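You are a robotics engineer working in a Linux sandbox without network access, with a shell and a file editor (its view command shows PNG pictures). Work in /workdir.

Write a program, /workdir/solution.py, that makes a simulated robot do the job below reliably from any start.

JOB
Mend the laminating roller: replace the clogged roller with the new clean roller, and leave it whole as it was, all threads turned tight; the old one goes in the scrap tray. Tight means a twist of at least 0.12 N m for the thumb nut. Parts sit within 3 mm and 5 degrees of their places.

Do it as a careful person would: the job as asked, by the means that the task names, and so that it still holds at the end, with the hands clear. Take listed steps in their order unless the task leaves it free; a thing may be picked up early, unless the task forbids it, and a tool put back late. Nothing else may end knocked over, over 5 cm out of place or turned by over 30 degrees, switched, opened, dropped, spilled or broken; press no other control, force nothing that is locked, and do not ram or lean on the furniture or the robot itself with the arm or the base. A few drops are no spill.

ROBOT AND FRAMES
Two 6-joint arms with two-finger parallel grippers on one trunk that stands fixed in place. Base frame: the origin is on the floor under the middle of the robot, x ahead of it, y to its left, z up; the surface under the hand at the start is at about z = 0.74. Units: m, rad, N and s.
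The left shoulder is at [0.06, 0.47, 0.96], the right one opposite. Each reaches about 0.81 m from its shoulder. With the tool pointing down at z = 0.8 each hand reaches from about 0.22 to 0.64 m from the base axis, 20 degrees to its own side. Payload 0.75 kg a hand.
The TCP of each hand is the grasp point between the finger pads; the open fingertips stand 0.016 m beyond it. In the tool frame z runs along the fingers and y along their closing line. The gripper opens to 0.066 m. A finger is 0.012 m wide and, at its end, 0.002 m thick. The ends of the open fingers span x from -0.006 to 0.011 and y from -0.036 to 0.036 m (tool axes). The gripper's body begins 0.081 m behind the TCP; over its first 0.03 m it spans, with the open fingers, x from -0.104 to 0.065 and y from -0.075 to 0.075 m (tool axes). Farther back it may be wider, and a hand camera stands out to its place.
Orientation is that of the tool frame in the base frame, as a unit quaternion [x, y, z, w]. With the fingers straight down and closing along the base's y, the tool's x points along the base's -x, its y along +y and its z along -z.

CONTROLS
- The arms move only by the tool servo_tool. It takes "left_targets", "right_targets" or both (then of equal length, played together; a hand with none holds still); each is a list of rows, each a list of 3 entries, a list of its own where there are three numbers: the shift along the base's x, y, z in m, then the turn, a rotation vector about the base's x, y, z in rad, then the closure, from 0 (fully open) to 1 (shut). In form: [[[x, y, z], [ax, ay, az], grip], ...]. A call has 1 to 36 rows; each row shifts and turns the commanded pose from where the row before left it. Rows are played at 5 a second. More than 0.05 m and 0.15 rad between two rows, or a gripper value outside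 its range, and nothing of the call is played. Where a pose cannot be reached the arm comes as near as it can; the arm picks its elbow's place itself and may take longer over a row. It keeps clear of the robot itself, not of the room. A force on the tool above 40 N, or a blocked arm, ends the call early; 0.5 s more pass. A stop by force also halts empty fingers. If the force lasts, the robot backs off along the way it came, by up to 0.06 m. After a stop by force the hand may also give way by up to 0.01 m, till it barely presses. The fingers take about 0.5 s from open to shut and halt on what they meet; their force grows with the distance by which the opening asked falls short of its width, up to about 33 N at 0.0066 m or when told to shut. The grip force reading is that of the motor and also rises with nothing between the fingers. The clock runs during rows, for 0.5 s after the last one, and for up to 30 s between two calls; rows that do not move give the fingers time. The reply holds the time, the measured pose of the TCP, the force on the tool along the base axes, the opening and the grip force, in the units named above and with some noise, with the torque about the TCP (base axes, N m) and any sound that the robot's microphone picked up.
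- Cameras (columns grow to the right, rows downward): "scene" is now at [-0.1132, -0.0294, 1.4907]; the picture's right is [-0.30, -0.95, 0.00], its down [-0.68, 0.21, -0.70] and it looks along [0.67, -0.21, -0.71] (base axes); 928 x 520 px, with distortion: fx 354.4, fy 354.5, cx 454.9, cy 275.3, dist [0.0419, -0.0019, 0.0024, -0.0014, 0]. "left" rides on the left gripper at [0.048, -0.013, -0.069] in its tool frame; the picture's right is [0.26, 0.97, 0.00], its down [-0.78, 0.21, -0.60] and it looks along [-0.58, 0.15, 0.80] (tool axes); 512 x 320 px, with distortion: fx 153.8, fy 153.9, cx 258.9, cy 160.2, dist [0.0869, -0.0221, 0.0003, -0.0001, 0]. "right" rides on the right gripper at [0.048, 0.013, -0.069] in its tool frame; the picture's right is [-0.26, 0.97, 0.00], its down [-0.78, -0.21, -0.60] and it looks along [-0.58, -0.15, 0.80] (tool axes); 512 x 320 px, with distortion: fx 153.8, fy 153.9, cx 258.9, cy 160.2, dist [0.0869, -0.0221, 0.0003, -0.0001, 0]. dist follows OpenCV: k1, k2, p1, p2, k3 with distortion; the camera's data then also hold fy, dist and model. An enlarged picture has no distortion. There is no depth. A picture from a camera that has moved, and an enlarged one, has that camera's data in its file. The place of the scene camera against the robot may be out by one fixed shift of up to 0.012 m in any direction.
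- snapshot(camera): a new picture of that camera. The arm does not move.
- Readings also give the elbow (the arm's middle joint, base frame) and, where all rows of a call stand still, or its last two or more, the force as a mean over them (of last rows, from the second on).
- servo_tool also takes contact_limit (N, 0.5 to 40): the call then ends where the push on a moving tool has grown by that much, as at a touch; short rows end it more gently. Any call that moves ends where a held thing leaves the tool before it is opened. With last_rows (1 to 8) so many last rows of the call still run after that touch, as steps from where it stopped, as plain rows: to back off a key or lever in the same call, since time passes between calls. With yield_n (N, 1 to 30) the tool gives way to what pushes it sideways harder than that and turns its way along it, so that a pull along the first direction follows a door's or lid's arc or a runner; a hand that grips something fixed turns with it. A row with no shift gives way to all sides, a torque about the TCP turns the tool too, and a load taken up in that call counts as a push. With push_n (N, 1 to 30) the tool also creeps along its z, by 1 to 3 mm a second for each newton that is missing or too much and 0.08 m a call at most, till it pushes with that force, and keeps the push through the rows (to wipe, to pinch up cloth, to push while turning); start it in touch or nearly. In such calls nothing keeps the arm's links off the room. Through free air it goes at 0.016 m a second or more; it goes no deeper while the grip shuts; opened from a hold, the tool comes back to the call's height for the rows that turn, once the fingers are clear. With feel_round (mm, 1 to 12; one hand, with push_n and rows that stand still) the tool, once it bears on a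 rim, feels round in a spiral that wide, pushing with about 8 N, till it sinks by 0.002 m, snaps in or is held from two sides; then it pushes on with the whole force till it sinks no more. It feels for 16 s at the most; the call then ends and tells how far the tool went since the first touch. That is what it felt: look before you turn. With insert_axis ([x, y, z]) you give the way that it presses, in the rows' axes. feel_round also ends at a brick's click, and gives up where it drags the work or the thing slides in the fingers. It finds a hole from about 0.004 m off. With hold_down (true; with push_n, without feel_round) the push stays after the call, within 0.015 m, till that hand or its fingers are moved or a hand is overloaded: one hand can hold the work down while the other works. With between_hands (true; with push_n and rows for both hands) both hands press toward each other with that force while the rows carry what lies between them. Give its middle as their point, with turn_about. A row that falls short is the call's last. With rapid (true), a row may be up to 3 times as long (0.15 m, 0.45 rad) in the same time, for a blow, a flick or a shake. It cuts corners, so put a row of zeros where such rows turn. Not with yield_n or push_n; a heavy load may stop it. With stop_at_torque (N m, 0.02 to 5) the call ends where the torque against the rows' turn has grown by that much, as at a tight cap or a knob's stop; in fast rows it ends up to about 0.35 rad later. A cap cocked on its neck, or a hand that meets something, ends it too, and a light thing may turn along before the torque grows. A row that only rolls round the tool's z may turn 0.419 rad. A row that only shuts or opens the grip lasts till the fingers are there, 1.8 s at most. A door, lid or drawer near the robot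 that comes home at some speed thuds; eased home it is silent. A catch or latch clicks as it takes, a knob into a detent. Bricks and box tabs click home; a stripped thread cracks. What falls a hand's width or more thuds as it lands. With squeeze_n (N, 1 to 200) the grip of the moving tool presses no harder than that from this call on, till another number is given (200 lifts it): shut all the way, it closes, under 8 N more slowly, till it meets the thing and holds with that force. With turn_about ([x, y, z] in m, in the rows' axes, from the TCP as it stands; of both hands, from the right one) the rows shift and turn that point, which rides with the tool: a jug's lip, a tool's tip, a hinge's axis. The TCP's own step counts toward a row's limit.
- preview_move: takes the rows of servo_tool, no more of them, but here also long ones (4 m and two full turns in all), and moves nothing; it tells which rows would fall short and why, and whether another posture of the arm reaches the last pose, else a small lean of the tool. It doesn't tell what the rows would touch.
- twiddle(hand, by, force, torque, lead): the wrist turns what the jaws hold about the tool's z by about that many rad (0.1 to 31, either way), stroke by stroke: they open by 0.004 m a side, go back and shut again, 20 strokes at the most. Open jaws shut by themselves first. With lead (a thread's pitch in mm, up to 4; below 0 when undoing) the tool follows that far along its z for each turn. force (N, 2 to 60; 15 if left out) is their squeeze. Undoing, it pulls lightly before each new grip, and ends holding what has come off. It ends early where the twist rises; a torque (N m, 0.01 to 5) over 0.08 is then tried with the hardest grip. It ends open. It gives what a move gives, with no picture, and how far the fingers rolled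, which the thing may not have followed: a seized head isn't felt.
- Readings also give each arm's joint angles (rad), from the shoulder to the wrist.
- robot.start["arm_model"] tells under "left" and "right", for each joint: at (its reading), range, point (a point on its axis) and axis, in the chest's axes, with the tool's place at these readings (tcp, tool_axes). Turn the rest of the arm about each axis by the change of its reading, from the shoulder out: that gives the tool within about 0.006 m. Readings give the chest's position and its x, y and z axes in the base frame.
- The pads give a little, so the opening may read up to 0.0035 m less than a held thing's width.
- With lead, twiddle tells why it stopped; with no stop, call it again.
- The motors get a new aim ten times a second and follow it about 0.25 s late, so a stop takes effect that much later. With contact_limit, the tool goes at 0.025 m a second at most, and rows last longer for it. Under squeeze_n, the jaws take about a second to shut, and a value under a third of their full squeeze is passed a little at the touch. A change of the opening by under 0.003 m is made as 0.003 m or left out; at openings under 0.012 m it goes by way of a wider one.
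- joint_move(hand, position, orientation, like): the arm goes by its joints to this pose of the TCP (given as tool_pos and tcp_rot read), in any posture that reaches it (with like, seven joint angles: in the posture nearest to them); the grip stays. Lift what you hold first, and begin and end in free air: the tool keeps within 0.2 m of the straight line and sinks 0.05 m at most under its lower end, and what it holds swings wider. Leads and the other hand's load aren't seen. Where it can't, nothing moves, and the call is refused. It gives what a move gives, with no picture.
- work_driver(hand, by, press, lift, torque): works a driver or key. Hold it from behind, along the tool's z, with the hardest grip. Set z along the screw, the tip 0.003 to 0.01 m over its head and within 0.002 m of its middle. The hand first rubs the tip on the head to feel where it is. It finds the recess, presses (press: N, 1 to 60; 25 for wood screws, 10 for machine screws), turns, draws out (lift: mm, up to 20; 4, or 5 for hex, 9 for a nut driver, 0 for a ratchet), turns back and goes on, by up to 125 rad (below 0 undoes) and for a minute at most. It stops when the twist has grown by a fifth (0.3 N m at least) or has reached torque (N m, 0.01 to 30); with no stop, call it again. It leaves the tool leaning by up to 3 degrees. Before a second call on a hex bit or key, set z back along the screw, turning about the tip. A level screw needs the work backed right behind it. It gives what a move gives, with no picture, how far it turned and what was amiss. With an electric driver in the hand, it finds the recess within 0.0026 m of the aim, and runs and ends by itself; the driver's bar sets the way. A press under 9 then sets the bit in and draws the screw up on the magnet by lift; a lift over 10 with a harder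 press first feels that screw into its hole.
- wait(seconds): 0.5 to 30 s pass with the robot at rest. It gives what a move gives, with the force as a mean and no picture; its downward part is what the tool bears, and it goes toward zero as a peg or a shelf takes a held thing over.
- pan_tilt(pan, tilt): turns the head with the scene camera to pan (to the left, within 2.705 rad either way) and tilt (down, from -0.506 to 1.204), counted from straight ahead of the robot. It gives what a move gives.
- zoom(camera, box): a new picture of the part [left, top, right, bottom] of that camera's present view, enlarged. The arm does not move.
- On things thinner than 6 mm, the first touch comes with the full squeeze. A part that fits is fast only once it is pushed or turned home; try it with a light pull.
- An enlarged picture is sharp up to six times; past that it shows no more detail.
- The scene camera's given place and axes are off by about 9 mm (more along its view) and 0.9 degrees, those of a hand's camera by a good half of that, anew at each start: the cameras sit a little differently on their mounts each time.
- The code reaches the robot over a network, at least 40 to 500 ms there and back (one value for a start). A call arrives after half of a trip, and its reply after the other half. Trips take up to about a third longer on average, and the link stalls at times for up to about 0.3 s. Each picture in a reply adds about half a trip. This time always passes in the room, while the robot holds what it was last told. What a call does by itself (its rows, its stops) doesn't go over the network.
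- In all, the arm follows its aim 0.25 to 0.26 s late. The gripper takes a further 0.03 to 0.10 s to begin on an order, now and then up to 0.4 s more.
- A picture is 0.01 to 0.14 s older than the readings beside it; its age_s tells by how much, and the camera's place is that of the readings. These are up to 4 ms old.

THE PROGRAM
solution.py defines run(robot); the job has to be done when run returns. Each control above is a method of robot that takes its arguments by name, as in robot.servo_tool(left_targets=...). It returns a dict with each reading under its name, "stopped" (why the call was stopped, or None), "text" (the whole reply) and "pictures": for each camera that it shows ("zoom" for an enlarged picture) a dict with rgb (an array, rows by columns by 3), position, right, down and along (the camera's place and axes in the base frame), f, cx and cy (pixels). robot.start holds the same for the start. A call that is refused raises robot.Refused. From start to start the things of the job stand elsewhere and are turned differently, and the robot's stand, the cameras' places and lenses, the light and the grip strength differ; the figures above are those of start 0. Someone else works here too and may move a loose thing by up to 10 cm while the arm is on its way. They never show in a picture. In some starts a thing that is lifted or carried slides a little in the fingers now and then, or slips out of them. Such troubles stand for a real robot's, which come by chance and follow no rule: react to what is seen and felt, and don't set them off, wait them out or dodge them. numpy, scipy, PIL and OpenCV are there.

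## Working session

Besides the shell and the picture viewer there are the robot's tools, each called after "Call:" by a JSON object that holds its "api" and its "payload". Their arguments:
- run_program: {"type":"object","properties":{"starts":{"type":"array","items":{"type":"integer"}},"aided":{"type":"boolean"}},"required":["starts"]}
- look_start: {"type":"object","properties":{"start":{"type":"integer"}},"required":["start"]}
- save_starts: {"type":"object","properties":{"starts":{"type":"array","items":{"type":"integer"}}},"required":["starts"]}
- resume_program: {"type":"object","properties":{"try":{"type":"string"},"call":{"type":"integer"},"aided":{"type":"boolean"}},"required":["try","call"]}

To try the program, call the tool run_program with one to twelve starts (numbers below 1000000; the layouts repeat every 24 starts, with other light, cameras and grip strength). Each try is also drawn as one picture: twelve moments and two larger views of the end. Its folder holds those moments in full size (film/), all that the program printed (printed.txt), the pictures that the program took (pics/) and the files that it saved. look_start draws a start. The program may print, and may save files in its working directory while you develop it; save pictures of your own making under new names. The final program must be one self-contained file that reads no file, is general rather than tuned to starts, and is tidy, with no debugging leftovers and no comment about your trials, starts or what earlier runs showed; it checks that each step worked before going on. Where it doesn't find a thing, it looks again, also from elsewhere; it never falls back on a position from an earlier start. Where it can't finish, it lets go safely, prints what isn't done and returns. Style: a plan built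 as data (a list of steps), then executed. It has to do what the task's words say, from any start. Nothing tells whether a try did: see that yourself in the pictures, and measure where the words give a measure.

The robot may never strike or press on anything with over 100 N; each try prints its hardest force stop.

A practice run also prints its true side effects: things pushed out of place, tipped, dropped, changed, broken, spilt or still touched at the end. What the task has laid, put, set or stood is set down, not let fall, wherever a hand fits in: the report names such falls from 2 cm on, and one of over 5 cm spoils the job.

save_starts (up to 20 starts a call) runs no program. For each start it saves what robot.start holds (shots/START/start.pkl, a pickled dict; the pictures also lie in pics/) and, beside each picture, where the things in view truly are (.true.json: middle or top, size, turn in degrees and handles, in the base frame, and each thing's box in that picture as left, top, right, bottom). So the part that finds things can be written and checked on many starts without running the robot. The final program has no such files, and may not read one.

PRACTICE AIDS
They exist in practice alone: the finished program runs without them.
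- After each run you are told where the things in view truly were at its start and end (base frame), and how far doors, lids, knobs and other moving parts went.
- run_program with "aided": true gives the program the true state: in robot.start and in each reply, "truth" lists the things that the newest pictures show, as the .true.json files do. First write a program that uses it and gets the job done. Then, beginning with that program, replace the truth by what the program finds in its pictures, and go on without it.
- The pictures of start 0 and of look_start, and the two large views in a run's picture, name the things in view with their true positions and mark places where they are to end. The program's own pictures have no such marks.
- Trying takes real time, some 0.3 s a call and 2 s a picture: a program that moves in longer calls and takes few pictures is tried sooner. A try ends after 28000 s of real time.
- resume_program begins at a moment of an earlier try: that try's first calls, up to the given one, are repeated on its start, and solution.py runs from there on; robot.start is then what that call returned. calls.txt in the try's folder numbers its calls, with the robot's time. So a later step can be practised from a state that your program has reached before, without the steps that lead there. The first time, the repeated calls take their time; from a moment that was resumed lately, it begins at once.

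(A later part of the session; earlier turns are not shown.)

```bash
cd /workdir; cat src/p7_job.py
```

```text
# -------------------------------------------------------------------- the job

STROKE = 2.6            # the wrist turns the nut from this angle on one side to the same on the other
PITCH = 0.001
TIGHT = 0.2             # twist beyond that of the freely running nut, in N m
PARALLAX = 0.0016 * X   # how far, in the tool frame, a roller seems to lie beside a nut that is right over it
TRIES = 15


def side_of(arm):
    return 1 if arm.hand == "left" else -1


class Job:
    def __init__(self, robot):
        self.link = Link(robot)
        self.arms = [Arm(self.link, hand) for hand in SHOULDER]
        self.room = Room()
        self.camera = None                  # the scene camera's whole view
        self.camera_shift = np.zeros(3)     # from its given to its true place
        self.regrips = 0
        self.nut_arm = self.thread = self.nut_lean = None
        self.roller_arm = self.roller_hold = self.roller_side = self.roller_lean = self.axle_tip = None

    # -- looking

    def face(self, pan):
        self.link("pan_tilt", pan=pan, tilt=0.88)
        picture = self.link("snapshot", camera="scene")["pictures"]["scene"]
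        self.camera = self.scene_view(picture, bench_colour(picture["rgb"]))

    def scene_view(self, picture, bench):
        axes = np.array([picture["right"], picture["down"], picture["along"]])
        view = View(picture, picture["position"] + self.camera_shift, axes, bench)
        for arm in self.arms:
            pos, rot = arm.pose()
            elbow = np.array(arm.reading("elbow"))
            joints = [pos - 0.11 * rot[:, 2], pos - 0.21 * rot[:, 2], elbow, SHOULDER[arm.hand]]
            solids = [cylinder(Part(a, unit(a - b)), norm(a - b), 0.045) for a, b in zip(joints, joints[1:])]
            solids += [pos + points @ rot.T for points in (FINGER_POINTS, BODY_POINTS)]
            if arm.load:
                solids.append(cylinder(moved(arm.hold, pos, rot), KINDS[arm.load].length))
            for solid in solids:
                view.hide(solid, 0.016 * view.scale(pos))
        return view

    def picture(self, aside=0.0):
        """An enlarged view of the bench round the work, or as far as this to its left."""
        focus = np.array([0.45, 0, 0]) if self.room.axle is None else self.room.axle
        corners = focus + [[x, aside + y, z] for x, z in ((-0.21, TABLE), (0.24, 0.83)) for y in (-0.33, 0.33)]
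        size = np.array(self.camera.hidden.shape[::-1])
        return self.scene_view(self.link.zoom("scene", self.camera.project(corners), size, 6), self.camera.bench)

    def look(self, aside=0.0):
        carrier = self.carrier()
        return self.room.update(self.picture(aside), carrier and carrier.load)

    def look_from_above(self, arm, place):
        """Look at the bench round a place through a hand's camera."""
        rot = tool(arm.bearing(place), 0.0)
        self.travel(self.use(arm), at_height(place - 0.2 * heading(arm.bearing(place)), 1.02), rot)
        self.calibrate(arm)
        pos, rot = arm.pose()
        view = arm.eye.without_fingers(arm.eye.view(rot.T @ (at_height(place, TABLE) - pos), 0.13))
        view.place, view.axes = pos - arm.offset + rot @ view.place, view.axes @ rot.T
        return self.room.update(view)

    def find(self, name):
        """Make sure that a loose part's place is known, looking from elsewhere where it is not in view."""
        if name in self.look() or name in self.room.parts:
            return
        for arm in self.arms:
            self.park(arm)
        if any(name in self.look(aside) for aside in (0, -0.3)):
            return
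        for arm, step in product(self.arms, ([0.08, 0, 0], [-0.08, 0.12, 0], [0.08, 0.15, 0])):
            if name in self.look_from_above(arm, self.room.axle + np.array(step) * [1, side_of(arm), 0]):
                return
        raise Trouble(f"the {name} is nowhere to be seen")

    def calibrate(self, arm):
        """Set the hand's camera by its fingers, with another background behind them until they show plainly."""
        if arm.eye.trust > 0.82:
            return
        start, rot = arm.pose()
        bearing = arm.bearing(start)
        arm.eye.calibrate()
        for roll in (1.3, 2.4, 0, -1.3, -2.4):
            if arm.eye.trust > 0.9:
                break
            self.travel(arm, at_height(start - 0.08 * heading(bearing), 1.02), tool(bearing) @ turn_z(roll))
            arm.eye.calibrate()
        if norm(arm.pose()[0] - start) > 0.01:
            self.travel(arm, start, rot)
        if not arm.eye.trust:
            raise Trouble(f"the {arm.hand} camera does not show the fingers plainly")

    def sight(self, arm, looks, guess, doubt, plumb=False, **options):
        """Measure a part with the hand's camera; with plumb it is known to stand upright."""
        pos, rot = arm.pose()
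        seen = arm.eye.measure(looks, moved(guess, -rot.T @ pos, rot.T), doubt, **options)
        if seen and plumb:
            arm.plumb(seen.axis)
        return seen and moved(seen, *arm.pose())

    def sight_roller(self, arm, name, guess, doubt):
        if is_standing(guess):
            seen = self.sight(arm, CAREFUL_LOOKS[name], guess, doubt, plumb=True)
            return seen and Part(seen.top, Z)
        swings = np.outer(span(8 * doubt, 0.1), arm.pose()[1][2])
        return self.sight(arm, CAREFUL_LOOKS[name], guess, max(doubt, 0.008), swings=swings)

    def sight_nut(self, arm, guess, doubt):
        """Measure the nut on the bench; while its place is in much doubt, so is the way in which it rests."""
        if doubt > 0.01:
            pos, rot = arm.pose()
            seen = arm.eye.nut_at_rest(rot.T @ (below_top(guess, NUT_HEAD / 2) - pos), rot[2], doubt)
            return seen and moved(seen, pos, rot)
        seen = self.sight(arm, LOOKS[NUT] if is_standing(guess) else WHOLE_NUT, guess, doubt)
        return seen and moved(guess, below_top(seen, NUT_HEAD / 2) - below_top(guess, NUT_HEAD / 2))

    def regard(self, arm, fine=False):
        """Measure how the carried part lies in the fingers."""
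        name = arm.load
        if name == NUT and slant(arm.hold) > 0.25:
            return      # its face does not show well enough
        looks = LOOKS[name] if slant(arm.hold) < 1 else CAREFUL_LOOKS[name]
        hold = (arm.eye.measure(looks, arm.hold, 0.005, fine=fine and name != NUT)
                or arm.eye.measure(CAREFUL_LOOKS[name], arm.hold, 0.015 if name == NUT else 0.025,
                                   swings=grid([0], span(0.75, 0.15), [0])))
        if hold is None and fine:
            raise Trouble(f"the {name} does not show in the fingers")
        arm.hold = hold or arm.hold

    # -- moving about

    def carrier(self):
        return next((arm for arm in self.arms if arm.load), None)

    def use(self, arm):
        for other in self.arms:
            if other is not arm:
                self.park(other)
        return arm

    def park(self, arm):
        if not arm.parked:
            self.travel(arm, arm.rest, tool(0))
            arm.park()

    def travel(self, arm, pos, rot):
        """Go up, over and down to a pose, as high as the things on the way demand."""
        here, axes = arm.pose()
        if norm(level(pos - here)) > 0.04 or norm(turn_vector(rot @ axes.T)) > 0.4:
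            space = Space(self.room)
            for height in (TRANSIT, 0.97, 1.02, 1.08):
                ends = [(at_height(p, max(p[2], height)), r) for p, r in ((here, axes), (pos, rot))]
                way = arm.line(*(arm.as_read(*end) for end in ends))
                if min(space.clearance(p - arm.offset, arm.upright(p) @ r) for p, r in way) > 0.025:
                    break
            if ends[0][0][2] > here[2] + 0.005:
                arm.move(*ends[0])
            arm.move(*ends[1])
        arm.move(pos, rot)

    def lower(self, arm, pos, rot, start):
        """From start above pos, lower the carried part until something bears it; give the height of that."""
        for height in np.arange(start, -0.035, -0.003):
            arm.move(pos + height * Z, rot, learn=False)
            above = arm.pose()[0][2] - pos[2]
            if above - height > 0.005:
                arm.move(pos + (above - 0.002) * Z, rot, learn=False)
                return above
        raise Trouble(f"nothing bears the {arm.load}")

    def let_go(self, arm):
        arm.jaws(OPENING[arm.load])
        pos, rot = arm.pose()
        arm.move(pos + way_out(rot), rot)

    # -- picking up and setting down

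    def grip(self, arm, name, hold, stance):
        """Close the fingers on a part, steering by the hand's camera.

        Give the part as it was last seen, or None where it rests otherwise than the stance has it.
        """
        self.use(arm).jaws(OPENING[name])
        part, side = moved(stance.part, arm.offset), stance.rot[:, 1]
        pos, rot = pose_for(hold, part, side)
        self.travel(arm, pos + way_out(rot), rot)
        self.calibrate(arm)
        for doubt, back in ((0.025, 0.45), (0.008, 0.1), (0.004, 0)):
            part = self.sight_nut(arm, part, doubt) if name == NUT else self.sight_roller(arm, name, part, doubt)
            if part is None:
                if name not in self.room.mounted:
                    self.room.forget(name)
                raise Trouble(f"the {name} is not where it was")
            if name == NUT and part.axis @ stance.part.axis < 0.96:
                self.room.parts[NUT] = resting_nut(below_top(stance.part, NUT_HEIGHT / 2), part.axis)
                return None
            pos, rot = pose_for(hold, part, side)
            if back:
                arm.move(pos + back * way_out(rot), rot)
        arm.settle(pos, rot, 0.0015)
        arm.jaws(SHUT)
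        if not arm.gripping():
            raise Trouble(f"the fingers missed the {name}")
        arm.offset[2] = np.clip(part.top[2] - stance.part.top[2], -0.008, 0.008)
        arm.load, arm.hold = name, hold
        self.room.forget(name)
        return part

    def place(self, arm, goals):
        """Set the carried part down on the best of goals(), which are looked at again from close by."""
        name, waiting = arm.load, None
        for _ in range(4):
            stance = Space(self.room, name).stance(arm.hand, arm.hold, goals())
            if stance is None:
                raise Trouble(f"the {arm.hand} hand cannot set the {name} down there")
            pos, rot = stance.pos + arm.offset, stance.rot
            there = waiting is not None and norm(pos + way_out(rot) - waiting) < 0.035
            waiting = pos + way_out(rot)
            self.travel(arm, waiting, rot)
            if there:
                break
            self.look()
            self.regard(arm)
        self.room.shunned.append(stance.part.top)       # unless it proves good
        arm.move(pos + 0.02 * Z, rot)
        if self.lower(arm, pos, rot, 0.012) > 0.018:
            raise Trouble(f"the {name} met something on its way down")
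        self.room.shunned.pop()
        self.let_go(arm)
        self.room.parts[name] = settled(stance.part) if name == NUT else stance.part

    def free_spots(self, arm, name):
        return free_spots(self.room, name, (self.nut_arm if name == NUT else arm).hand)

    def spots(self, arm, fit=lambda spot: True):
        """A few free and fit places for the arm's load, as upright as it can be set down."""
        space, ways = Space(self.room, arm.load), ways_to_rest(arm.load, arm.hold, self.free_spots(arm, arm.load))
        for wanted, places in product((fit, lambda spot: True), ways):
            usable = (spot for spot in places if space.stance(arm.hand, arm.hold, [spot]) and wanted(spot))
            found = list(islice(usable, 5))
            if found:
                return found
        return []

    def fetch(self, name, merit):
        """Get a loose part into a grip that merit(arm, hold) rates, by way of the bench if need be."""
        for _ in range(12):
            if not self.carrier():
                self.find(name)
                self.pick(name, merit)
            arm = self.carrier()
            if arm and merit(arm, arm.hold) is not None:
                return arm
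            if arm:
                self.set_down_for_better_grip(arm, merit)
        raise Trouble(f"there is no good grip on the {name}")

    def set_down_for_better_grip(self, arm, merit):
        name, space = arm.load, Space(self.room, arm.load)
        good = [(other, hold) for other, hold in product(self.arms, holds_for(name, Part(Z, Z)))
                if merit(other, hold) is not None]

        def helps(spot):
            most = slant(arm.hold) - 0.25
            if name == NUT:
                spot = settled(spot)
                most = min(most, np.arccos(spot.axis[2]) - 0.6)
            grips = good if is_standing(spot) else [
                (other, hold) for other, hold in product(self.arms, holds_for(name, spot)) if slant(hold) < most]
            return any(space.stance(other.hand, hold, [spot]) for other, hold in grips)

        self.place(arm, lambda: self.spots(arm, helps))
        self.regrips += 1

    def grips_on(self, name, merit, margin):
        """The grips on a loose part that keep this margin to other things, each with its rating."""
        part, space = self.room.parts[name], Space(self.room, name, margin=margin)
        choices = []
        for arm, hold in product(self.arms, holds_for(name, part)):
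            stance = space.stance(arm.hand, hold, ends_of(name, part))
            if stance is None:
                continue
            worth = merit(arm, hold)
            if worth is None:
                halfway = space.stance(arm.hand, hold, self.free_spots(arm, name)[:120:8])
                worth = halfway.score - 10 if halfway else -20 - 3 * slant(hold)
            choices.append((stance.score + worth, arm, hold, stance))
        return choices

    def pick(self, name, merit):
        """Take a loose part up in a grip that has merit, or else in the one that leads to such a grip soonest."""
        choices = self.grips_on(name, merit, 0.003) or self.grips_on(name, merit, 0.0001)
        if not choices:
            self.room.forget(name)
            raise Trouble(f"no hand can get at the {name}")
        _, arm, hold, stance = max(choices, key=lambda choice: choice[0])
        if self.grip(arm, name, hold, stance):
            pos, rot = arm.pose()
            arm.move(pos + 0.05 * Z, rot)
            self.regard(arm)

    # -- work at the axle

    def feel_down(self, arm, pos, depth):
        """Sink in short steps until something stops it, or to this depth under pos; give the place of the touch."""
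        lag, step = 0.0, 0.002
        now = touch = arm.pose()[0]
        while now[2] > pos[2] - depth and lag < (0.0055 if arm.reading("ft_force")[2] > 2.5 else 0.01):
            arm.nudge(0.5 * level(pos - now) - step * Z)
            before, now = now, arm.pose()[0]
            lag = max(lag + step - (before[2] - now[2]), 0)
            if before[2] > pos[2] - 0.002:
< truncated lines 318-375 >
...m, seat = self.roller_arm, self.axle_tip[2] + SEAT - AXLE_TIP
        pos, rot = pose_for(arm.hold, Part(self.roller_foot() + ROLLER_LENGTH * Z, Z), self.roller_side)
        stirs = 0
        while (way := self.roller_foot()[2] - seat) > 0.012:
            height = arm.pose()[0][2]
            arm.move(at_height(pos, height - min(way - 0.005, 0.012)), rot, step=0.005, learn=False)
            if arm.pose()[0][2] > height - 0.003:
                stirs += 1
                if stirs > 10:
                    raise Trouble("the clean roller sticks on the axle")
                arm.move(at_height(pos, arm.pose()[0][2] - 0.006), rot, learn=False)
                arm.stir(min(0.003 + 0.002 * stirs, 0.011))
                self.regard(arm)
        self.lower(arm, at_height(pos, arm.pose()[0][2] - way), rot, 0.006)

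    def nut_is_fast(self):
        """Pull lightly at the gripped nut.  True if its thread holds it; else it has been lifted clear."""
        arm = self.nut_arm
        start = arm.pose()[0][2]
        for pulls, rise in ((1, 0.005), (2, 0.011)):
            arm.push(0.014 * Z)
            if arm.pose()[0][2] < start + rise and arm.reading("ft_force")[2] < -7:
                arm.push((0.0008 - 0.014 * pulls) * Z)
                return True
        return False

    def nut_catches(self):
        """Give the carried nut one stroke and try whether it has caught its thread."""
        arm = self.nut_arm
        arm.roll(2 * STROKE, advance=PITCH)
        arm.push(0.004 * Z)
        if self.nut_is_fast():
            return True
        arm.roll(-2 * STROKE)
        return False

    def nut_pose(self, nut, end):
        """The tool pose that grips the nut at one end of the wrist's stroke."""
        side = (tool(self.nut_arm.bearing(self.room.axle)) @ turn_z(end * STROKE))[:, 1]
        return pose_for(TURNING_HOLD, Part(nut.top, Z), side)

    def reach_nut(self):
        """Bring the open fingers round the nut on the axle."""
        arm = self.use(self.nut_arm)
        arm.lean = self.nut_lean
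        arm.jaws(OPEN)
        pos, rot = self.nut_pose(self.thread, -1)
        if norm(arm.pose()[0] - pos) > 0.015:
            self.travel(arm, pos + 0.03 * Z, rot)
        nut = self.sight(arm, LOOKS[NUT], moved(self.thread, 0.003 * Z), 0.008)
        if nut is None:
            self.room.forget(NUT)
            raise Trouble("the nut does not show on the axle")
        arm.move(*self.nut_pose(nut, -1))
        return nut

    def regrip_nut(self, nut, end):
        """Swing the open fingers to one end of the stroke and shut them on the nut; give the nut as seen."""
        arm = self.nut_arm
        arm.jaws(AJAR)
        arm.roll(inverse(arm.hand, *arm.as_read(*self.nut_pose(nut, end)))[5] - arm.joints()[5])
        nut = self.sight(arm, LOOKS[NUT], Part(nut.top, Z), 0.005, lean=0.02) or nut
        arm.settle(*self.nut_pose(nut, end))
        arm.jaws(SHUT)
        if not arm.gripping():
            raise Trouble("the fingers missed the nut")
        return nut

    def unscrew(self, nut):
        """Undo the nut stroke by stroke, until a light pull lifts it off."""
        arm = self.nut_arm
        for _ in range(14):
            nut = self.regrip_nut(nut, 1)
            arm.roll(-2 * STROKE)
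            pos, rot = arm.pose()
            if not self.nut_is_fast():
                arm.load, arm.hold = NUT, TURNING_HOLD
                self.room.forget(NUT)
                arm.move(pos + 0.04 * Z, rot)
                self.regard(arm)
                return
        raise Trouble("the nut does not come off")

    def drive_nut(self, gap, running):
        """One stroke of screwing on, slower as the twist rises.  True once the nut is tight."""
        arm, turned, pressed = self.nut_arm, 0.0, 0.0
        quick = 1.3 if gap > 0.0025 else 0.26
        step = quick if gap > 0.0025 else 0.07
        while turned + step < 2 * STROKE + 0.01:
            arm.roll(step, advance=step * PITCH / (2 * np.pi))
            turned += step
            twist = arm.reading("moment")[2]
            extra = twist - np.median(running)
            pressed = pressed + step if extra > 0.14 and step < quick else 0.0
            if extra > TIGHT or pressed > 0.5:
                return True
            if extra < 0.06:
                running.append(twist)
            step = min(2 * step, quick) if extra < 0.06 else 0.05
        return False

    # -- the steps of the plan

    def survey(self):
        for arm in self.arms:
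            arm.park()
            arm.closure = OPEN
            arm.play([arm.aim] * 2, squeeze_n=200)
            arm.parked = True
        for pan in (0.0, -0.4, 0.4):
            try:
                self.face(pan)
                self.look()
            except Trouble:
                continue
            if self.room.tray:
                return
        raise Trouble("the laminating roller and the scrap tray are not both in view")

    def sight_seated_nut(self, arm, guess, doubt):
        """Measure the nut, and learn how the hand leans from the upright roller under it."""
        nut = self.sight(arm, LOOKS[NUT], guess, doubt)
        if nut is None:
            raise Trouble("the hand's camera does not show the nut")
        whole = self.sight(arm, NUT_ON_ROLLER, nut, 0.002, swings=grid(span(0.06, 0.03), span(0.06, 0.03), [0]))
        if whole and norm(whole.top - nut.top) < 0.003:
            pos, rot = arm.pose()
            arm.plumb(rot.T @ whole.axis)
            nut = moved(moved(whole, -rot.T @ pos, rot.T), *arm.pose())
        return Part(nut.top, Z)

    def measure_thread(self):
        arm = self.nut_arm = min(self.arms, key=lambda arm: norm(SHOULDER[arm.hand] - self.room.axle))
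        nut = self.room.seat(NUT)
        pos, rot = self.nut_pose(nut, 0)
        self.travel(arm, pos + 0.05 * Z, rot)
        self.calibrate(arm)
        for doubt, above in ((0.04, 0.03), (0.008, 0.006), (0.004, 0)):
            nut = self.sight_seated_nut(arm, nut, doubt)
            if above:
                pos, rot = self.nut_pose(nut, -1)
                arm.move(pos + above * Z, rot)
        self.thread, self.nut_lean = nut, arm.lean
        arm.offset = (nut.top[2] - NUT_TOP) * Z
        error = level(nut.top - self.room.axle)
        self.camera_shift += error
        self.camera.place = self.camera.place + error
        self.room.shift(error)

    def take_nut_off(self):
        if NUT in self.room.mounted:
            self.unscrew(self.reach_nut())
        if self.nut_arm.load:
            self.look()
            self.place(self.nut_arm, lambda: self.spots(self.nut_arm))

    def tray_merit(self, arm, hold):
        stance = Space(self.room, OLD).stance(arm.hand, hold, self.tray_goals(hold))
        return stance and stance.score

    def tray_goals(self, hold):
        return tray_spots(self.room, upright=0 < -hold.axis[0] < 0.8)

    def pull_old_roller_off(self):
        """Pull the roller off with a grip that also suits the clean one, noting where it leaves the axle."""
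        if OLD not in self.room.mounted:
            return
        self.look()
        choices = []
        for arm, hold in product(self.arms, STANDING_HOLDS):
            stance = Space(self.room, at_axle=True).stance(arm.hand, hold, [self.room.seat(OLD)], lift=0.1)
            if stance:
                clean = self.room.parts.get(NEW)
                pick = clean and is_standing(clean) and Space(self.room, NEW).stance(arm.hand, hold, [clean])
                drop = self.tray_merit(arm, hold)
                later = (pick.score if pick else -3) + (-3 if drop is None else drop)
                choices.append((stance.score + 0.5 * later - abs(hold.axis[0] + 0.53), arm, hold, stance))
        if not choices:
            raise Trouble("no hand can get at the clogged roller")
        _, arm, hold, stance = max(choices, key=lambda choice: choice[0])
        seated = self.grip(arm, OLD, hold, stance)
        arm.offset = seated.top - stance.part.top
        self.regard(arm, fine=True)
        if norm(np.cross(arm.hold.top - hold.top + 0.03 * (hold.axis - arm.hold.axis), hold.axis)) > 0.0035:
            arm.eye.trust = min(arm.eye.trust, 0.75)
            self.leave_on_axle(arm, "the clogged roller is not in the middle of the fingers")
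        arm.plumb(arm.hold.axis)
        pos, rot = arm.pose()
        tip_height = moved(arm.hold, pos, rot).top[2] + AXLE_TIP - SEAT - ROLLER_LENGTH
        self.roller_arm, self.roller_hold, self.roller_side, self.roller_lean = arm, hold, rot[:, 1], arm.lean
        self.axle_tip = at_height(seated.top, tip_height)
        for rise in (0.025, 0.05, 0.072, 0.09, 0.11):
            arm.move(pos + rise * Z, rot, step=0.006, learn=False)
            if arm.pose()[0][2] < pos[2] + rise - 0.014:
                arm.move(pos + 0.004 * Z, rot, step=0.006, learn=False)
                self.leave_on_axle(arm, "the clogged roller sticks on the axle")
            if rise == 0.072:
                self.regard(arm, fine=True)
                self.axle_tip = at_height(below_top(moved(arm.hold, *arm.pose()), ROLLER_LENGTH), tip_height)

    def leave_on_axle(self, arm, reason):
        self.room.mount(arm.load)
        arm.jaws(OPEN)
        raise Trouble(reason)

    def old_roller_in_tray(self):
        part = self.room.parts.get(OLD)
        return part is not None and self.room.in_tray(below_top(part, ROLLER_LENGTH / 2))

    def scrap_old_roller(self):
        if not self.carrier():
            self.find(OLD)
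        if not self.old_roller_in_tray():
            arm = self.fetch(OLD, self.tray_merit)
            self.place(arm, lambda: self.tray_goals(arm.hold))
            self.look()
        if not self.old_roller_in_tray():
            raise Trouble("the clogged roller is not in the tray")

    def roller_merit(self, arm, hold):
        return 0 if arm is self.roller_arm and alike(hold, self.roller_hold, 0.14) else None

    def nut_merit(self, arm, hold):
        """The nut has to sit square and deep in the fingers; each new grip makes the hand a little less choosy."""
        deep = norm(hold.top - TURNING_HOLD.top) < min(0.005 + 0.0002 * self.regrips, 0.008)
        return 0 if arm is self.nut_arm and slant(hold) < 0.2 and deep else None

    def put_clean_roller_on(self):
        arm = self.roller_arm
        seat = Part(self.axle_tip + (SEAT + ROLLER_LENGTH - AXLE_TIP) * Z, Z)
        if NEW not in self.room.mounted:
            self.fetch(NEW, self.roller_merit)
            arm.lean = self.roller_lean
            self.feed(arm, self.axle_tip, self.roller_side, 0.006, self.roller_merit, self.roller_is_on)
            self.slide_roller_down()
            self.room.mount(NEW)
            self.let_go(arm)
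        self.use(arm).lean = self.roller_lean
        pos, rot = pose_for(self.roller_hold, seat, self.roller_side)
        self.travel(arm, pos + way_out(rot), rot)
        seen = self.sight(arm, SHINY_ROLLER, seat, 0.01)
        if seen is None or norm(seen.top - seat.top) > 0.01:
            self.room.forget(NEW)
            raise Trouble("the clean roller does not show on its seat")

    def screw_nut_on(self):
        arm = self.nut_arm
        if NUT in self.room.mounted:
            nut = self.reach_nut()
        else:
            self.fetch(NUT, self.nut_merit)
            arm.lean = self.nut_lean
            tip = self.thread.top + (AXLE_TIP - NUT_TOP) * Z
            self.feed(arm, tip, self.nut_pose(self.thread, -1)[1][:, 1], 0.011, self.nut_merit, self.nut_catches)
            nut = moved(arm.hold, *arm.pose())
            self.room.mount(NUT)
        running, was_tight = [0.07], False
        for stroke in range(18):
            nut = self.regrip_nut(nut, -1)
            gap = nut.top[2] - self.thread.top[2]
            tight = self.drive_nut(0 if was_tight else gap, running)
            if tight and was_tight and (gap < 0.0035 or stroke > 6):    # it is down, or has run the thread's length
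                self.let_go(arm)
                return
            if (tight and was_tight) or (stroke > 9 and gap > 0.0035):
                break
            was_tight = tight
        self.unscrew(nut)
        raise Trouble("the nut did not run down its thread")

    def clear_and_check(self):
        for arm in self.arms:
            self.park(arm)
        self.look()
        if not self.old_roller_in_tray():
            self.scrap_old_roller()
            for arm in self.arms:
                self.park(arm)

    # -- when a step fails

    def recover(self):
        """Let go of what is not being carried, withdraw, and see whether a part that was lost is on the axle."""
        for arm in self.arms:
            if arm.load and arm.gripping():
                pos, rot = arm.pose()
                arm.move(at_height(pos, max(pos[2], TRANSIT)), rot, step=0.008)
                self.regard(arm)
            elif not arm.parked and self.room.axle is not None:
                self.let_go(arm)
                self.park(arm)
        lost = set(KINDS) - set(self.room.parts)
        if lost and self.room.axle is not None and not self.carrier():
            self.room.view = self.picture()
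            for name in filter(self.room.on_axle, lost):
                self.room.mount(name)

    def retreat(self):
        """Take the arms out of the way by their joints, where they do not follow a line."""
        for arm in self.arms:
            if not arm.load:
                arm.jaws(OPEN)
            arm.park()

    def give_up(self):
        arm = self.carrier()
        if arm:
            self.place(arm, lambda: self.spots(arm))
        self.recover()


PLAN = [
    ("look over the bench", Job.survey),
    ("measure the nut on the axle", Job.measure_thread),
    ("unscrew the thumb nut and lay it aside", Job.take_nut_off),
    ("pull the clogged roller off the axle", Job.pull_old_roller_off),
    ("set the clogged roller down in the scrap tray", Job.scrap_old_roller),
    ("slide the clean roller on the axle", Job.put_clean_roller_on),
    ("screw the thumb nut on and tighten it", Job.screw_nut_on),
    ("clear the hands and check the work", Job.clear_and_check),
]


def attempt(action, job):
    """Carry out an action; True if it worked."""
    try:
        action(job)
        return True
    except Exception as trouble:
        print(f"Trouble: {trouble}.")
        return False


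def carry_out(action, job):
    for _ in range(TRIES):
        if attempt(action, job):
            return True
        for remedy in (Job.recover, Job.recover, Job.retreat):
            if attempt(remedy, job):
                break
    return False


def run(robot):
    job = Job(robot)
    for index, (_, action) in enumerate(PLAN):
        if not carry_out(action, job):
            carry_out(Job.give_up, job)
            print("Not done: " + "; ".join(title for title, _ in PLAN[index:]) + ".")
            return
    print("Done: the clean roller is on, its nut is tight and the clogged roller is in the scrap tray.")
```

```bash
cd /workdir; sed -n 316,378p src/p7_job.py; cat src/p5_room.py
```

```text
            lag = max(lag + step - (before[2] - now[2]), 0)
            if before[2] > pos[2] - 0.002:
                touch = now
        return touch

    def sight_axle(self, arm, tip):
        """The axle's tip, from the roller on it that shows past the carried nut."""
        roller = Part(tip + (SEAT + ROLLER_LENGTH - AXLE_TIP) * Z, Z)
        seen = self.sight(arm, SHINY_ROLLER, roller, 0.004, lean=0.02, behind=cylinder(arm.hold, NUT_HEAD))
        if seen is None or norm(seen.top - roller.top) > 0.008:
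            return tip
        return at_height(seen.top - arm.pose()[1] @ PARALLAX, tip[2])

    def hover(self, arm, tip, aside, side):
        """Hold the carried part just over a place by the axle's tip; give the place where the tool would touch."""
        pos, rot = pose_for(arm.hold, Part(tip + aside + KINDS[arm.load].length * Z, Z), side)
        arm.move(pos + 0.005 * Z, rot, step=0.006)
        for _ in range(3):
            arm.settle(pos + 0.005 * Z, rot, 0.0008)
            error = self.sight_axle(arm, tip) - tip if arm.load == NUT else np.zeros(3)
            pos, tip = pos + error, tip + error
            if norm(error) < 0.0008:
                break
        return pos, rot

    def feed(self, arm, tip, side, depth, merit, is_on):
        """Put the carried part's bore over the axle's tip, trying round about it until is_on()."""
        spots = grid(span(0.007, 0.0005), span(0.007, 0.0005), [0])
        chance = 1 / (1 + (spots ** 2).sum(1) / 0.0025 ** 2) ** 3
        catches = norm(spots[:, None] - spots[None], axis=2) < 0.0013
        pos, rot = pose_for(arm.hold, Part(tip + KINDS[arm.load].length * Z, Z), side)
        self.travel(arm, pos + 0.02 * Z, rot)
        for _ in range(20):
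            self.regard(arm, fine=True)
            if merit(arm, arm.hold) is None:
                raise Trouble(f"the {arm.load} has shifted in the fingers")
            aside = spots[np.argmax(catches @ chance)]
            pos, rot = self.hover(arm, tip, aside, side)
            touch = self.feel_down(arm, pos, depth)
            if is_on():
                return
            chance *= 1 - 0.8 * np.exp(-(norm(level(pos - aside + spots - touch), axis=1) / 0.0015) ** 4)
            arm.move(at_height(pos, max(pos[2], touch[2]) + 0.008), rot, step=0.006)
        raise Trouble(f"the {arm.load} does not go on the axle")

    def roller_foot(self):
        arm = self.roller_arm
        return below_top(moved(arm.hold, *arm.pose()), ROLLER_LENGTH)

    def roller_is_on(self):
        """Whether the carried roller's foot has sunk past the axle's tip."""
        if self.roller_foot()[2] > self.axle_tip[2] - 0.005:
            return False
        self.regard(self.roller_arm, fine=True)
        past = self.roller_foot() - self.axle_tip
        return past[2] < -0.0045 and norm(past[:2]) < 0.009

    def slide_roller_down(self):
        """Take the roller down the axle to its seat, stirring it free where it wedges."""
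        arm, seat = self.roller_arm, self.axle_tip[2] + SEAT - AXLE_TIP
        pos, rot = pose_for(arm.hold, Part(self.roller_foot() + ROLLER_LENGTH * Z, Z), self.roller_side)
        stirs = 0
        while (way := self.roller_foot()[2] - seat) > 0.012:
# ------------------------------------------------------------------ the bench

Box = namedtuple("Box", "middle yaw size")      # stands on the bench; size is length, width, height
STAND = np.array([0.070, 0.060, 0.012])
LEAFLET_LEAN = 0.36                             # how far the leaflet recedes for each metre of height
LEAFLET_TOP = 1.01
CELL = 0.01
MAP = grid(np.arange(0.15, 0.8, CELL), span(0.75, CELL), [TABLE]).reshape(-1, 151, 3)
CELLS = MAP.reshape(-1, 3)


def standing(place, length, floor=TABLE):
    return Part(at_height(place, floor + length), Z)


def lying(middle, yaw, length, floor=TABLE):
    return Part(at_height(middle, floor + RADIUS) + heading(yaw) * length / 2, heading(yaw))


def resting_nut(place, axis):
    sin, cos = norm(axis[:2]), axis[2]
    height = max(radius * sin + depth * cos for radius, depth in ((RADIUS, 0), (RADIUS, NUT_HEAD), (0.006, NUT_HEIGHT)))
    return Part(at_height(place + axis * NUT_HEIGHT / 2, TABLE + height), axis)


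def settled(nut):
    """The rest that the nut sinks into when it is let go on the bench."""
    tilt = min(NUT_RESTS, key=lambda rest: abs(rest - np.arccos(nut.axis[2])))
    axis = np.cos(tilt) * Z + np.sin(tilt) * heading(np.arctan2(nut.axis[1], nut.axis[0]))
    return resting_nut(below_top(nut, NUT_HEIGHT / 2), axis)


class Room:
    """Where things are on the bench, as the scene camera shows them."""

    def __init__(self):
        self.axle = self.handle = self.leaflet = self.tray = self.stand = None
        self.parts = {}                                 # name -> Part, for those not in a hand
        self.mounted = set()                            # those that are on the axle
        self.green = np.zeros(len(CELLS), bool)         # cells last seen as bare bench
        self.bench = np.empty((0, 1, 2), np.float32)    # the bench's outline
        self.shunned = []                               # places where setting down has failed
        self.view = None

    def search(self, evidence, shape, width, yaws=(0,), allowed=lambda place: True):
        """The best score, place and yaw of the solid shape(place, yaw) in the evidence."""
        view = self.view
        level_z = shape(np.zeros(3), 0).mean(0)[2]
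        pixels = int(width * view.scale(view.on_level(np.array(view.hidden.shape[::-1]) / 2, level_z)))
        blobs = cv2.blur(evidence, (pixels, pixels)) - 0.5 * cv2.blur(evidence, (3 * pixels, 3 * pixels))
        best, tried = (-1.0, None, 0.0), 0
        for _ in range(40):
            _, peak, _, seed = cv2.minMaxLoc(blobs)
            if peak < 0 or tried == 6:
                break
            cv2.circle(blobs, seed, pixels, -2, -1)
            place = view.on_level(np.array(seed), level_z)
            if not allowed(place):
                continue
            tried += 1
            step = np.pi / len(yaws)
            options = yaws
            for reach in (int(0.04 * view.scale(place)), 8, 4):
                (score, shift), yaw = max(((view.match(evidence, shape(place, a), reach), a) for a in options),
                                          key=lambda found: found[0][0])
                place = view.on_level(view.project(place) + shift, level_z)
                step /= 3
                options = yaw + span(2 * step, step) if len(yaws) > 1 else yaws
            if score > best[0] and allowed(place):
                best = (score, place, yaw)
        return best

    def find_frame(self):
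        """Find the axle by the clogged roller and its nut, and the way the handle runs from it."""
        view = self.view
        brass = view.evidence("brass")

        def has_nut(place):
            return view.match(brass, cylinder(standing(place, NUT_TOP - TABLE), 0.01), 25)[0] > 0.4

        score, place, _ = self.search(view.evidence("resin", "brass"),
                                      lambda p, _: cylinder(standing(p, NUT_TOP - TABLE), NUT_TOP - SEAT), 0.024)
        if score < 0.5 or not has_nut(place):
            raise Trouble("the laminating roller is not in view")
        self.axle = at_height(place, 0)
        red = view.evidence("red")
        self.handle = max(span(np.pi, 0.03), key=lambda a: view.match(
            red, cylinder(Part(self.axle + 0.19 * heading(a) + 0.802 * Z, heading(a)), 0.115), 2)[0])
        self.mount(NUT)
        self.mount(OLD)

    def find_leaflet(self):
        """Find the foot line of the leaflet, which stands behind the work."""
        view = self.view
        paper = view.evidence("paper")
        lines = grid(self.axle[0] + np.arange(0.06, 0.35, 0.003), span(0.4, 0.02))
        normals = np.array([heading(a) for a in lines[:, 1]])
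        feet = np.c_[lines[:, 0], np.full(len(lines), self.axle[1]), np.full(len(lines), TABLE)]
        points = feet[:, None] + span(0.15, 0.005)[None, :, None] * np.cross(Z, normals)[:, None]
        scores = sum(view.sample(paper, view.project(points + d * normals[:, None])).mean(1) * np.sign(d)
                     for d in (-0.03, -0.015, -0.004, 0.004, 0.015, 0.03)) / 6
        best = np.argmax(scores)
        if scores[best] > 0.35:
            self.leaflet = (feet[best], normals[best])

    def find_bench(self):
        view = self.view
        pixels = view.project(CELLS)
        bare = view.sample(cv2.erode(view.evidence("bench"), np.ones((5, 5))), pixels) > 0
        self.green = np.where(view.shows(pixels), bare, self.green)
        corners = CELLS[self.green][:, None, :2].astype(np.float32)
        self.bench = cv2.convexHull(np.vstack([self.bench, corners]))

    def gaps(self, also_free=False):
        """A map of how far it is from each cell to the nearest one that is not bare bench."""
        free = self.green | also_free
        for name in set(self.parts) - self.mounted:
            free |= norm(level(CELLS - self.parts[name].top), axis=1) < 0.04
        free = cv2.morphologyEx(free.reshape(MAP.shape[:2]).astype(np.uint8), cv2.MORPH_CLOSE, np.ones((3, 3)))
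        return cv2.distanceTransform(free, cv2.DIST_L2, 5) * CELL

    def clutter(self):
        """A map of how far it is to the things that stand past the vice and are no part of the job."""
        return self.gaps((CELLS[:, 1] > self.axle[1] - 0.26) | (CELLS[:, 0] < self.bench[..., 0].min() + 0.04))

    def left_edge(self):
        return self.bench[..., 1].max()

    def on_bench(self, place):
        if norm(level(place - self.axle)) > 0.48 or (self.leaflet and (place - self.leaflet[0]) @ self.leaflet[1] > 0):
            return False
        return cv2.pointPolygonTest(self.bench, (float(place[0]), float(place[1])), True) > -0.01

    def in_tray(self, place):
        return self.tray is not None and all(
            np.abs(turn_z(-self.tray.yaw) @ (place - self.tray.middle))[:2] < TRAY[:2] / 2 - 0.005)

    def find_box(self, colour, size, width):
        score, place, yaw = self.search(self.view.evidence(colour), lambda p, a: block(p, a, size), width,
                                        np.arange(12) * np.pi / 12, self.on_bench)
        return Box(at_height(place, TABLE), yaw, size) if score > 0.4 else None

    def shows_bore(self, part):
        """How plainly a dark hole shows in the middle of the part's top, from 0 to 1."""
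        centres = part.top + grid(span(0.004, 0.001), span(0.003, 0.001), [0])
        ring = np.array([np.zeros(3)] + [0.007 * heading(a) for a in np.arange(8) * np.pi / 4])
        shades = self.view.sample(self.view.image, self.view.project(centres[:, None] + ring)).mean(2)
        return np.clip((np.percentile(shades[:, 1:], 25, axis=1) - shades[:, 0]).max() / 0.1, 0, 1)

    def find_part(self, name):
        """A loose part, standing or lying, or None."""
        colour, length = KINDS[name]
        evidence = self.view.evidence(colour)
        score, place, _ = self.search(evidence, lambda p, _: cylinder(standing(p, length), length), 0.02,
                                      allowed=self.on_bench)
        up = standing(place, length) if score > 0.4 else None
        if name == NUT:
            return up and resting_nut(place, self.parts[NUT].axis if NUT in self.parts else Z)
        flat, middle, yaw = self.search(evidence, lambda p, a: cylinder(lying(p, a, length), length), 0.02,
                                        np.arange(12) * np.pi / 12, self.on_bench)
        if up and score + 0.2 * self.shows_bore(up) > flat + 0.1:
            return up
        return lying(middle, yaw, length) if flat > 0.4 else up

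    def on_axle(self, name):
        """Whether the picture shows this part on the axle."""
        colour, length = KINDS[name]
        seat = self.seat(name)
        return self.view.match(self.view.evidence(colour), cylinder(seat, length),
                               int(0.008 * self.view.scale(seat.top)))[0] > 0.5

    def seat(self, name):
        return Part(self.axle + NUT_TOP * Z, Z) if name == NUT else standing(self.axle, ROLLER_LENGTH, SEAT)

    def mount(self, name):
        self.mounted.add(name)
        self.parts[name] = self.seat(name)

    def forget(self, name):
        self.mounted.discard(name)
        self.parts.pop(name, None)

    def shift(self, by):
        self.axle = self.axle + by
        self.bench = self.bench + by[:2].astype(np.float32)
        self.parts = {name: moved(part, by) for name, part in self.parts.items()}
        self.leaflet = self.leaflet and (self.leaflet[0] + by, self.leaflet[1])
        self.tray, self.stand = (box and box._replace(middle=box.middle + by) for box in (self.tray, self.stand))

    def update(self, view, held=None):
        """Take in a new picture.  What it does not show keeps its last place; the names seen are returned."""
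        self.view = view
        if self.axle is None:
            self.find_frame()
        self.find_bench()
        self.find_leaflet()
        for name in self.mounted:
            view.hide(cylinder(self.parts[name], KINDS[name].length), 2)
        self.tray = self.find_box("tray", TRAY, 0.09) or self.tray
        self.stand = self.find_box("resin", STAND, 0.05) or self.stand
        if self.stand:
            view.hide(block(*self.stand), 2)
        seen = set(self.mounted)
        for name in set(KINDS) - self.mounted - {held}:
            part = self.find_part(name)
            if part:
                self.parts[name] = part
                seen.add(name)
        return seen
```

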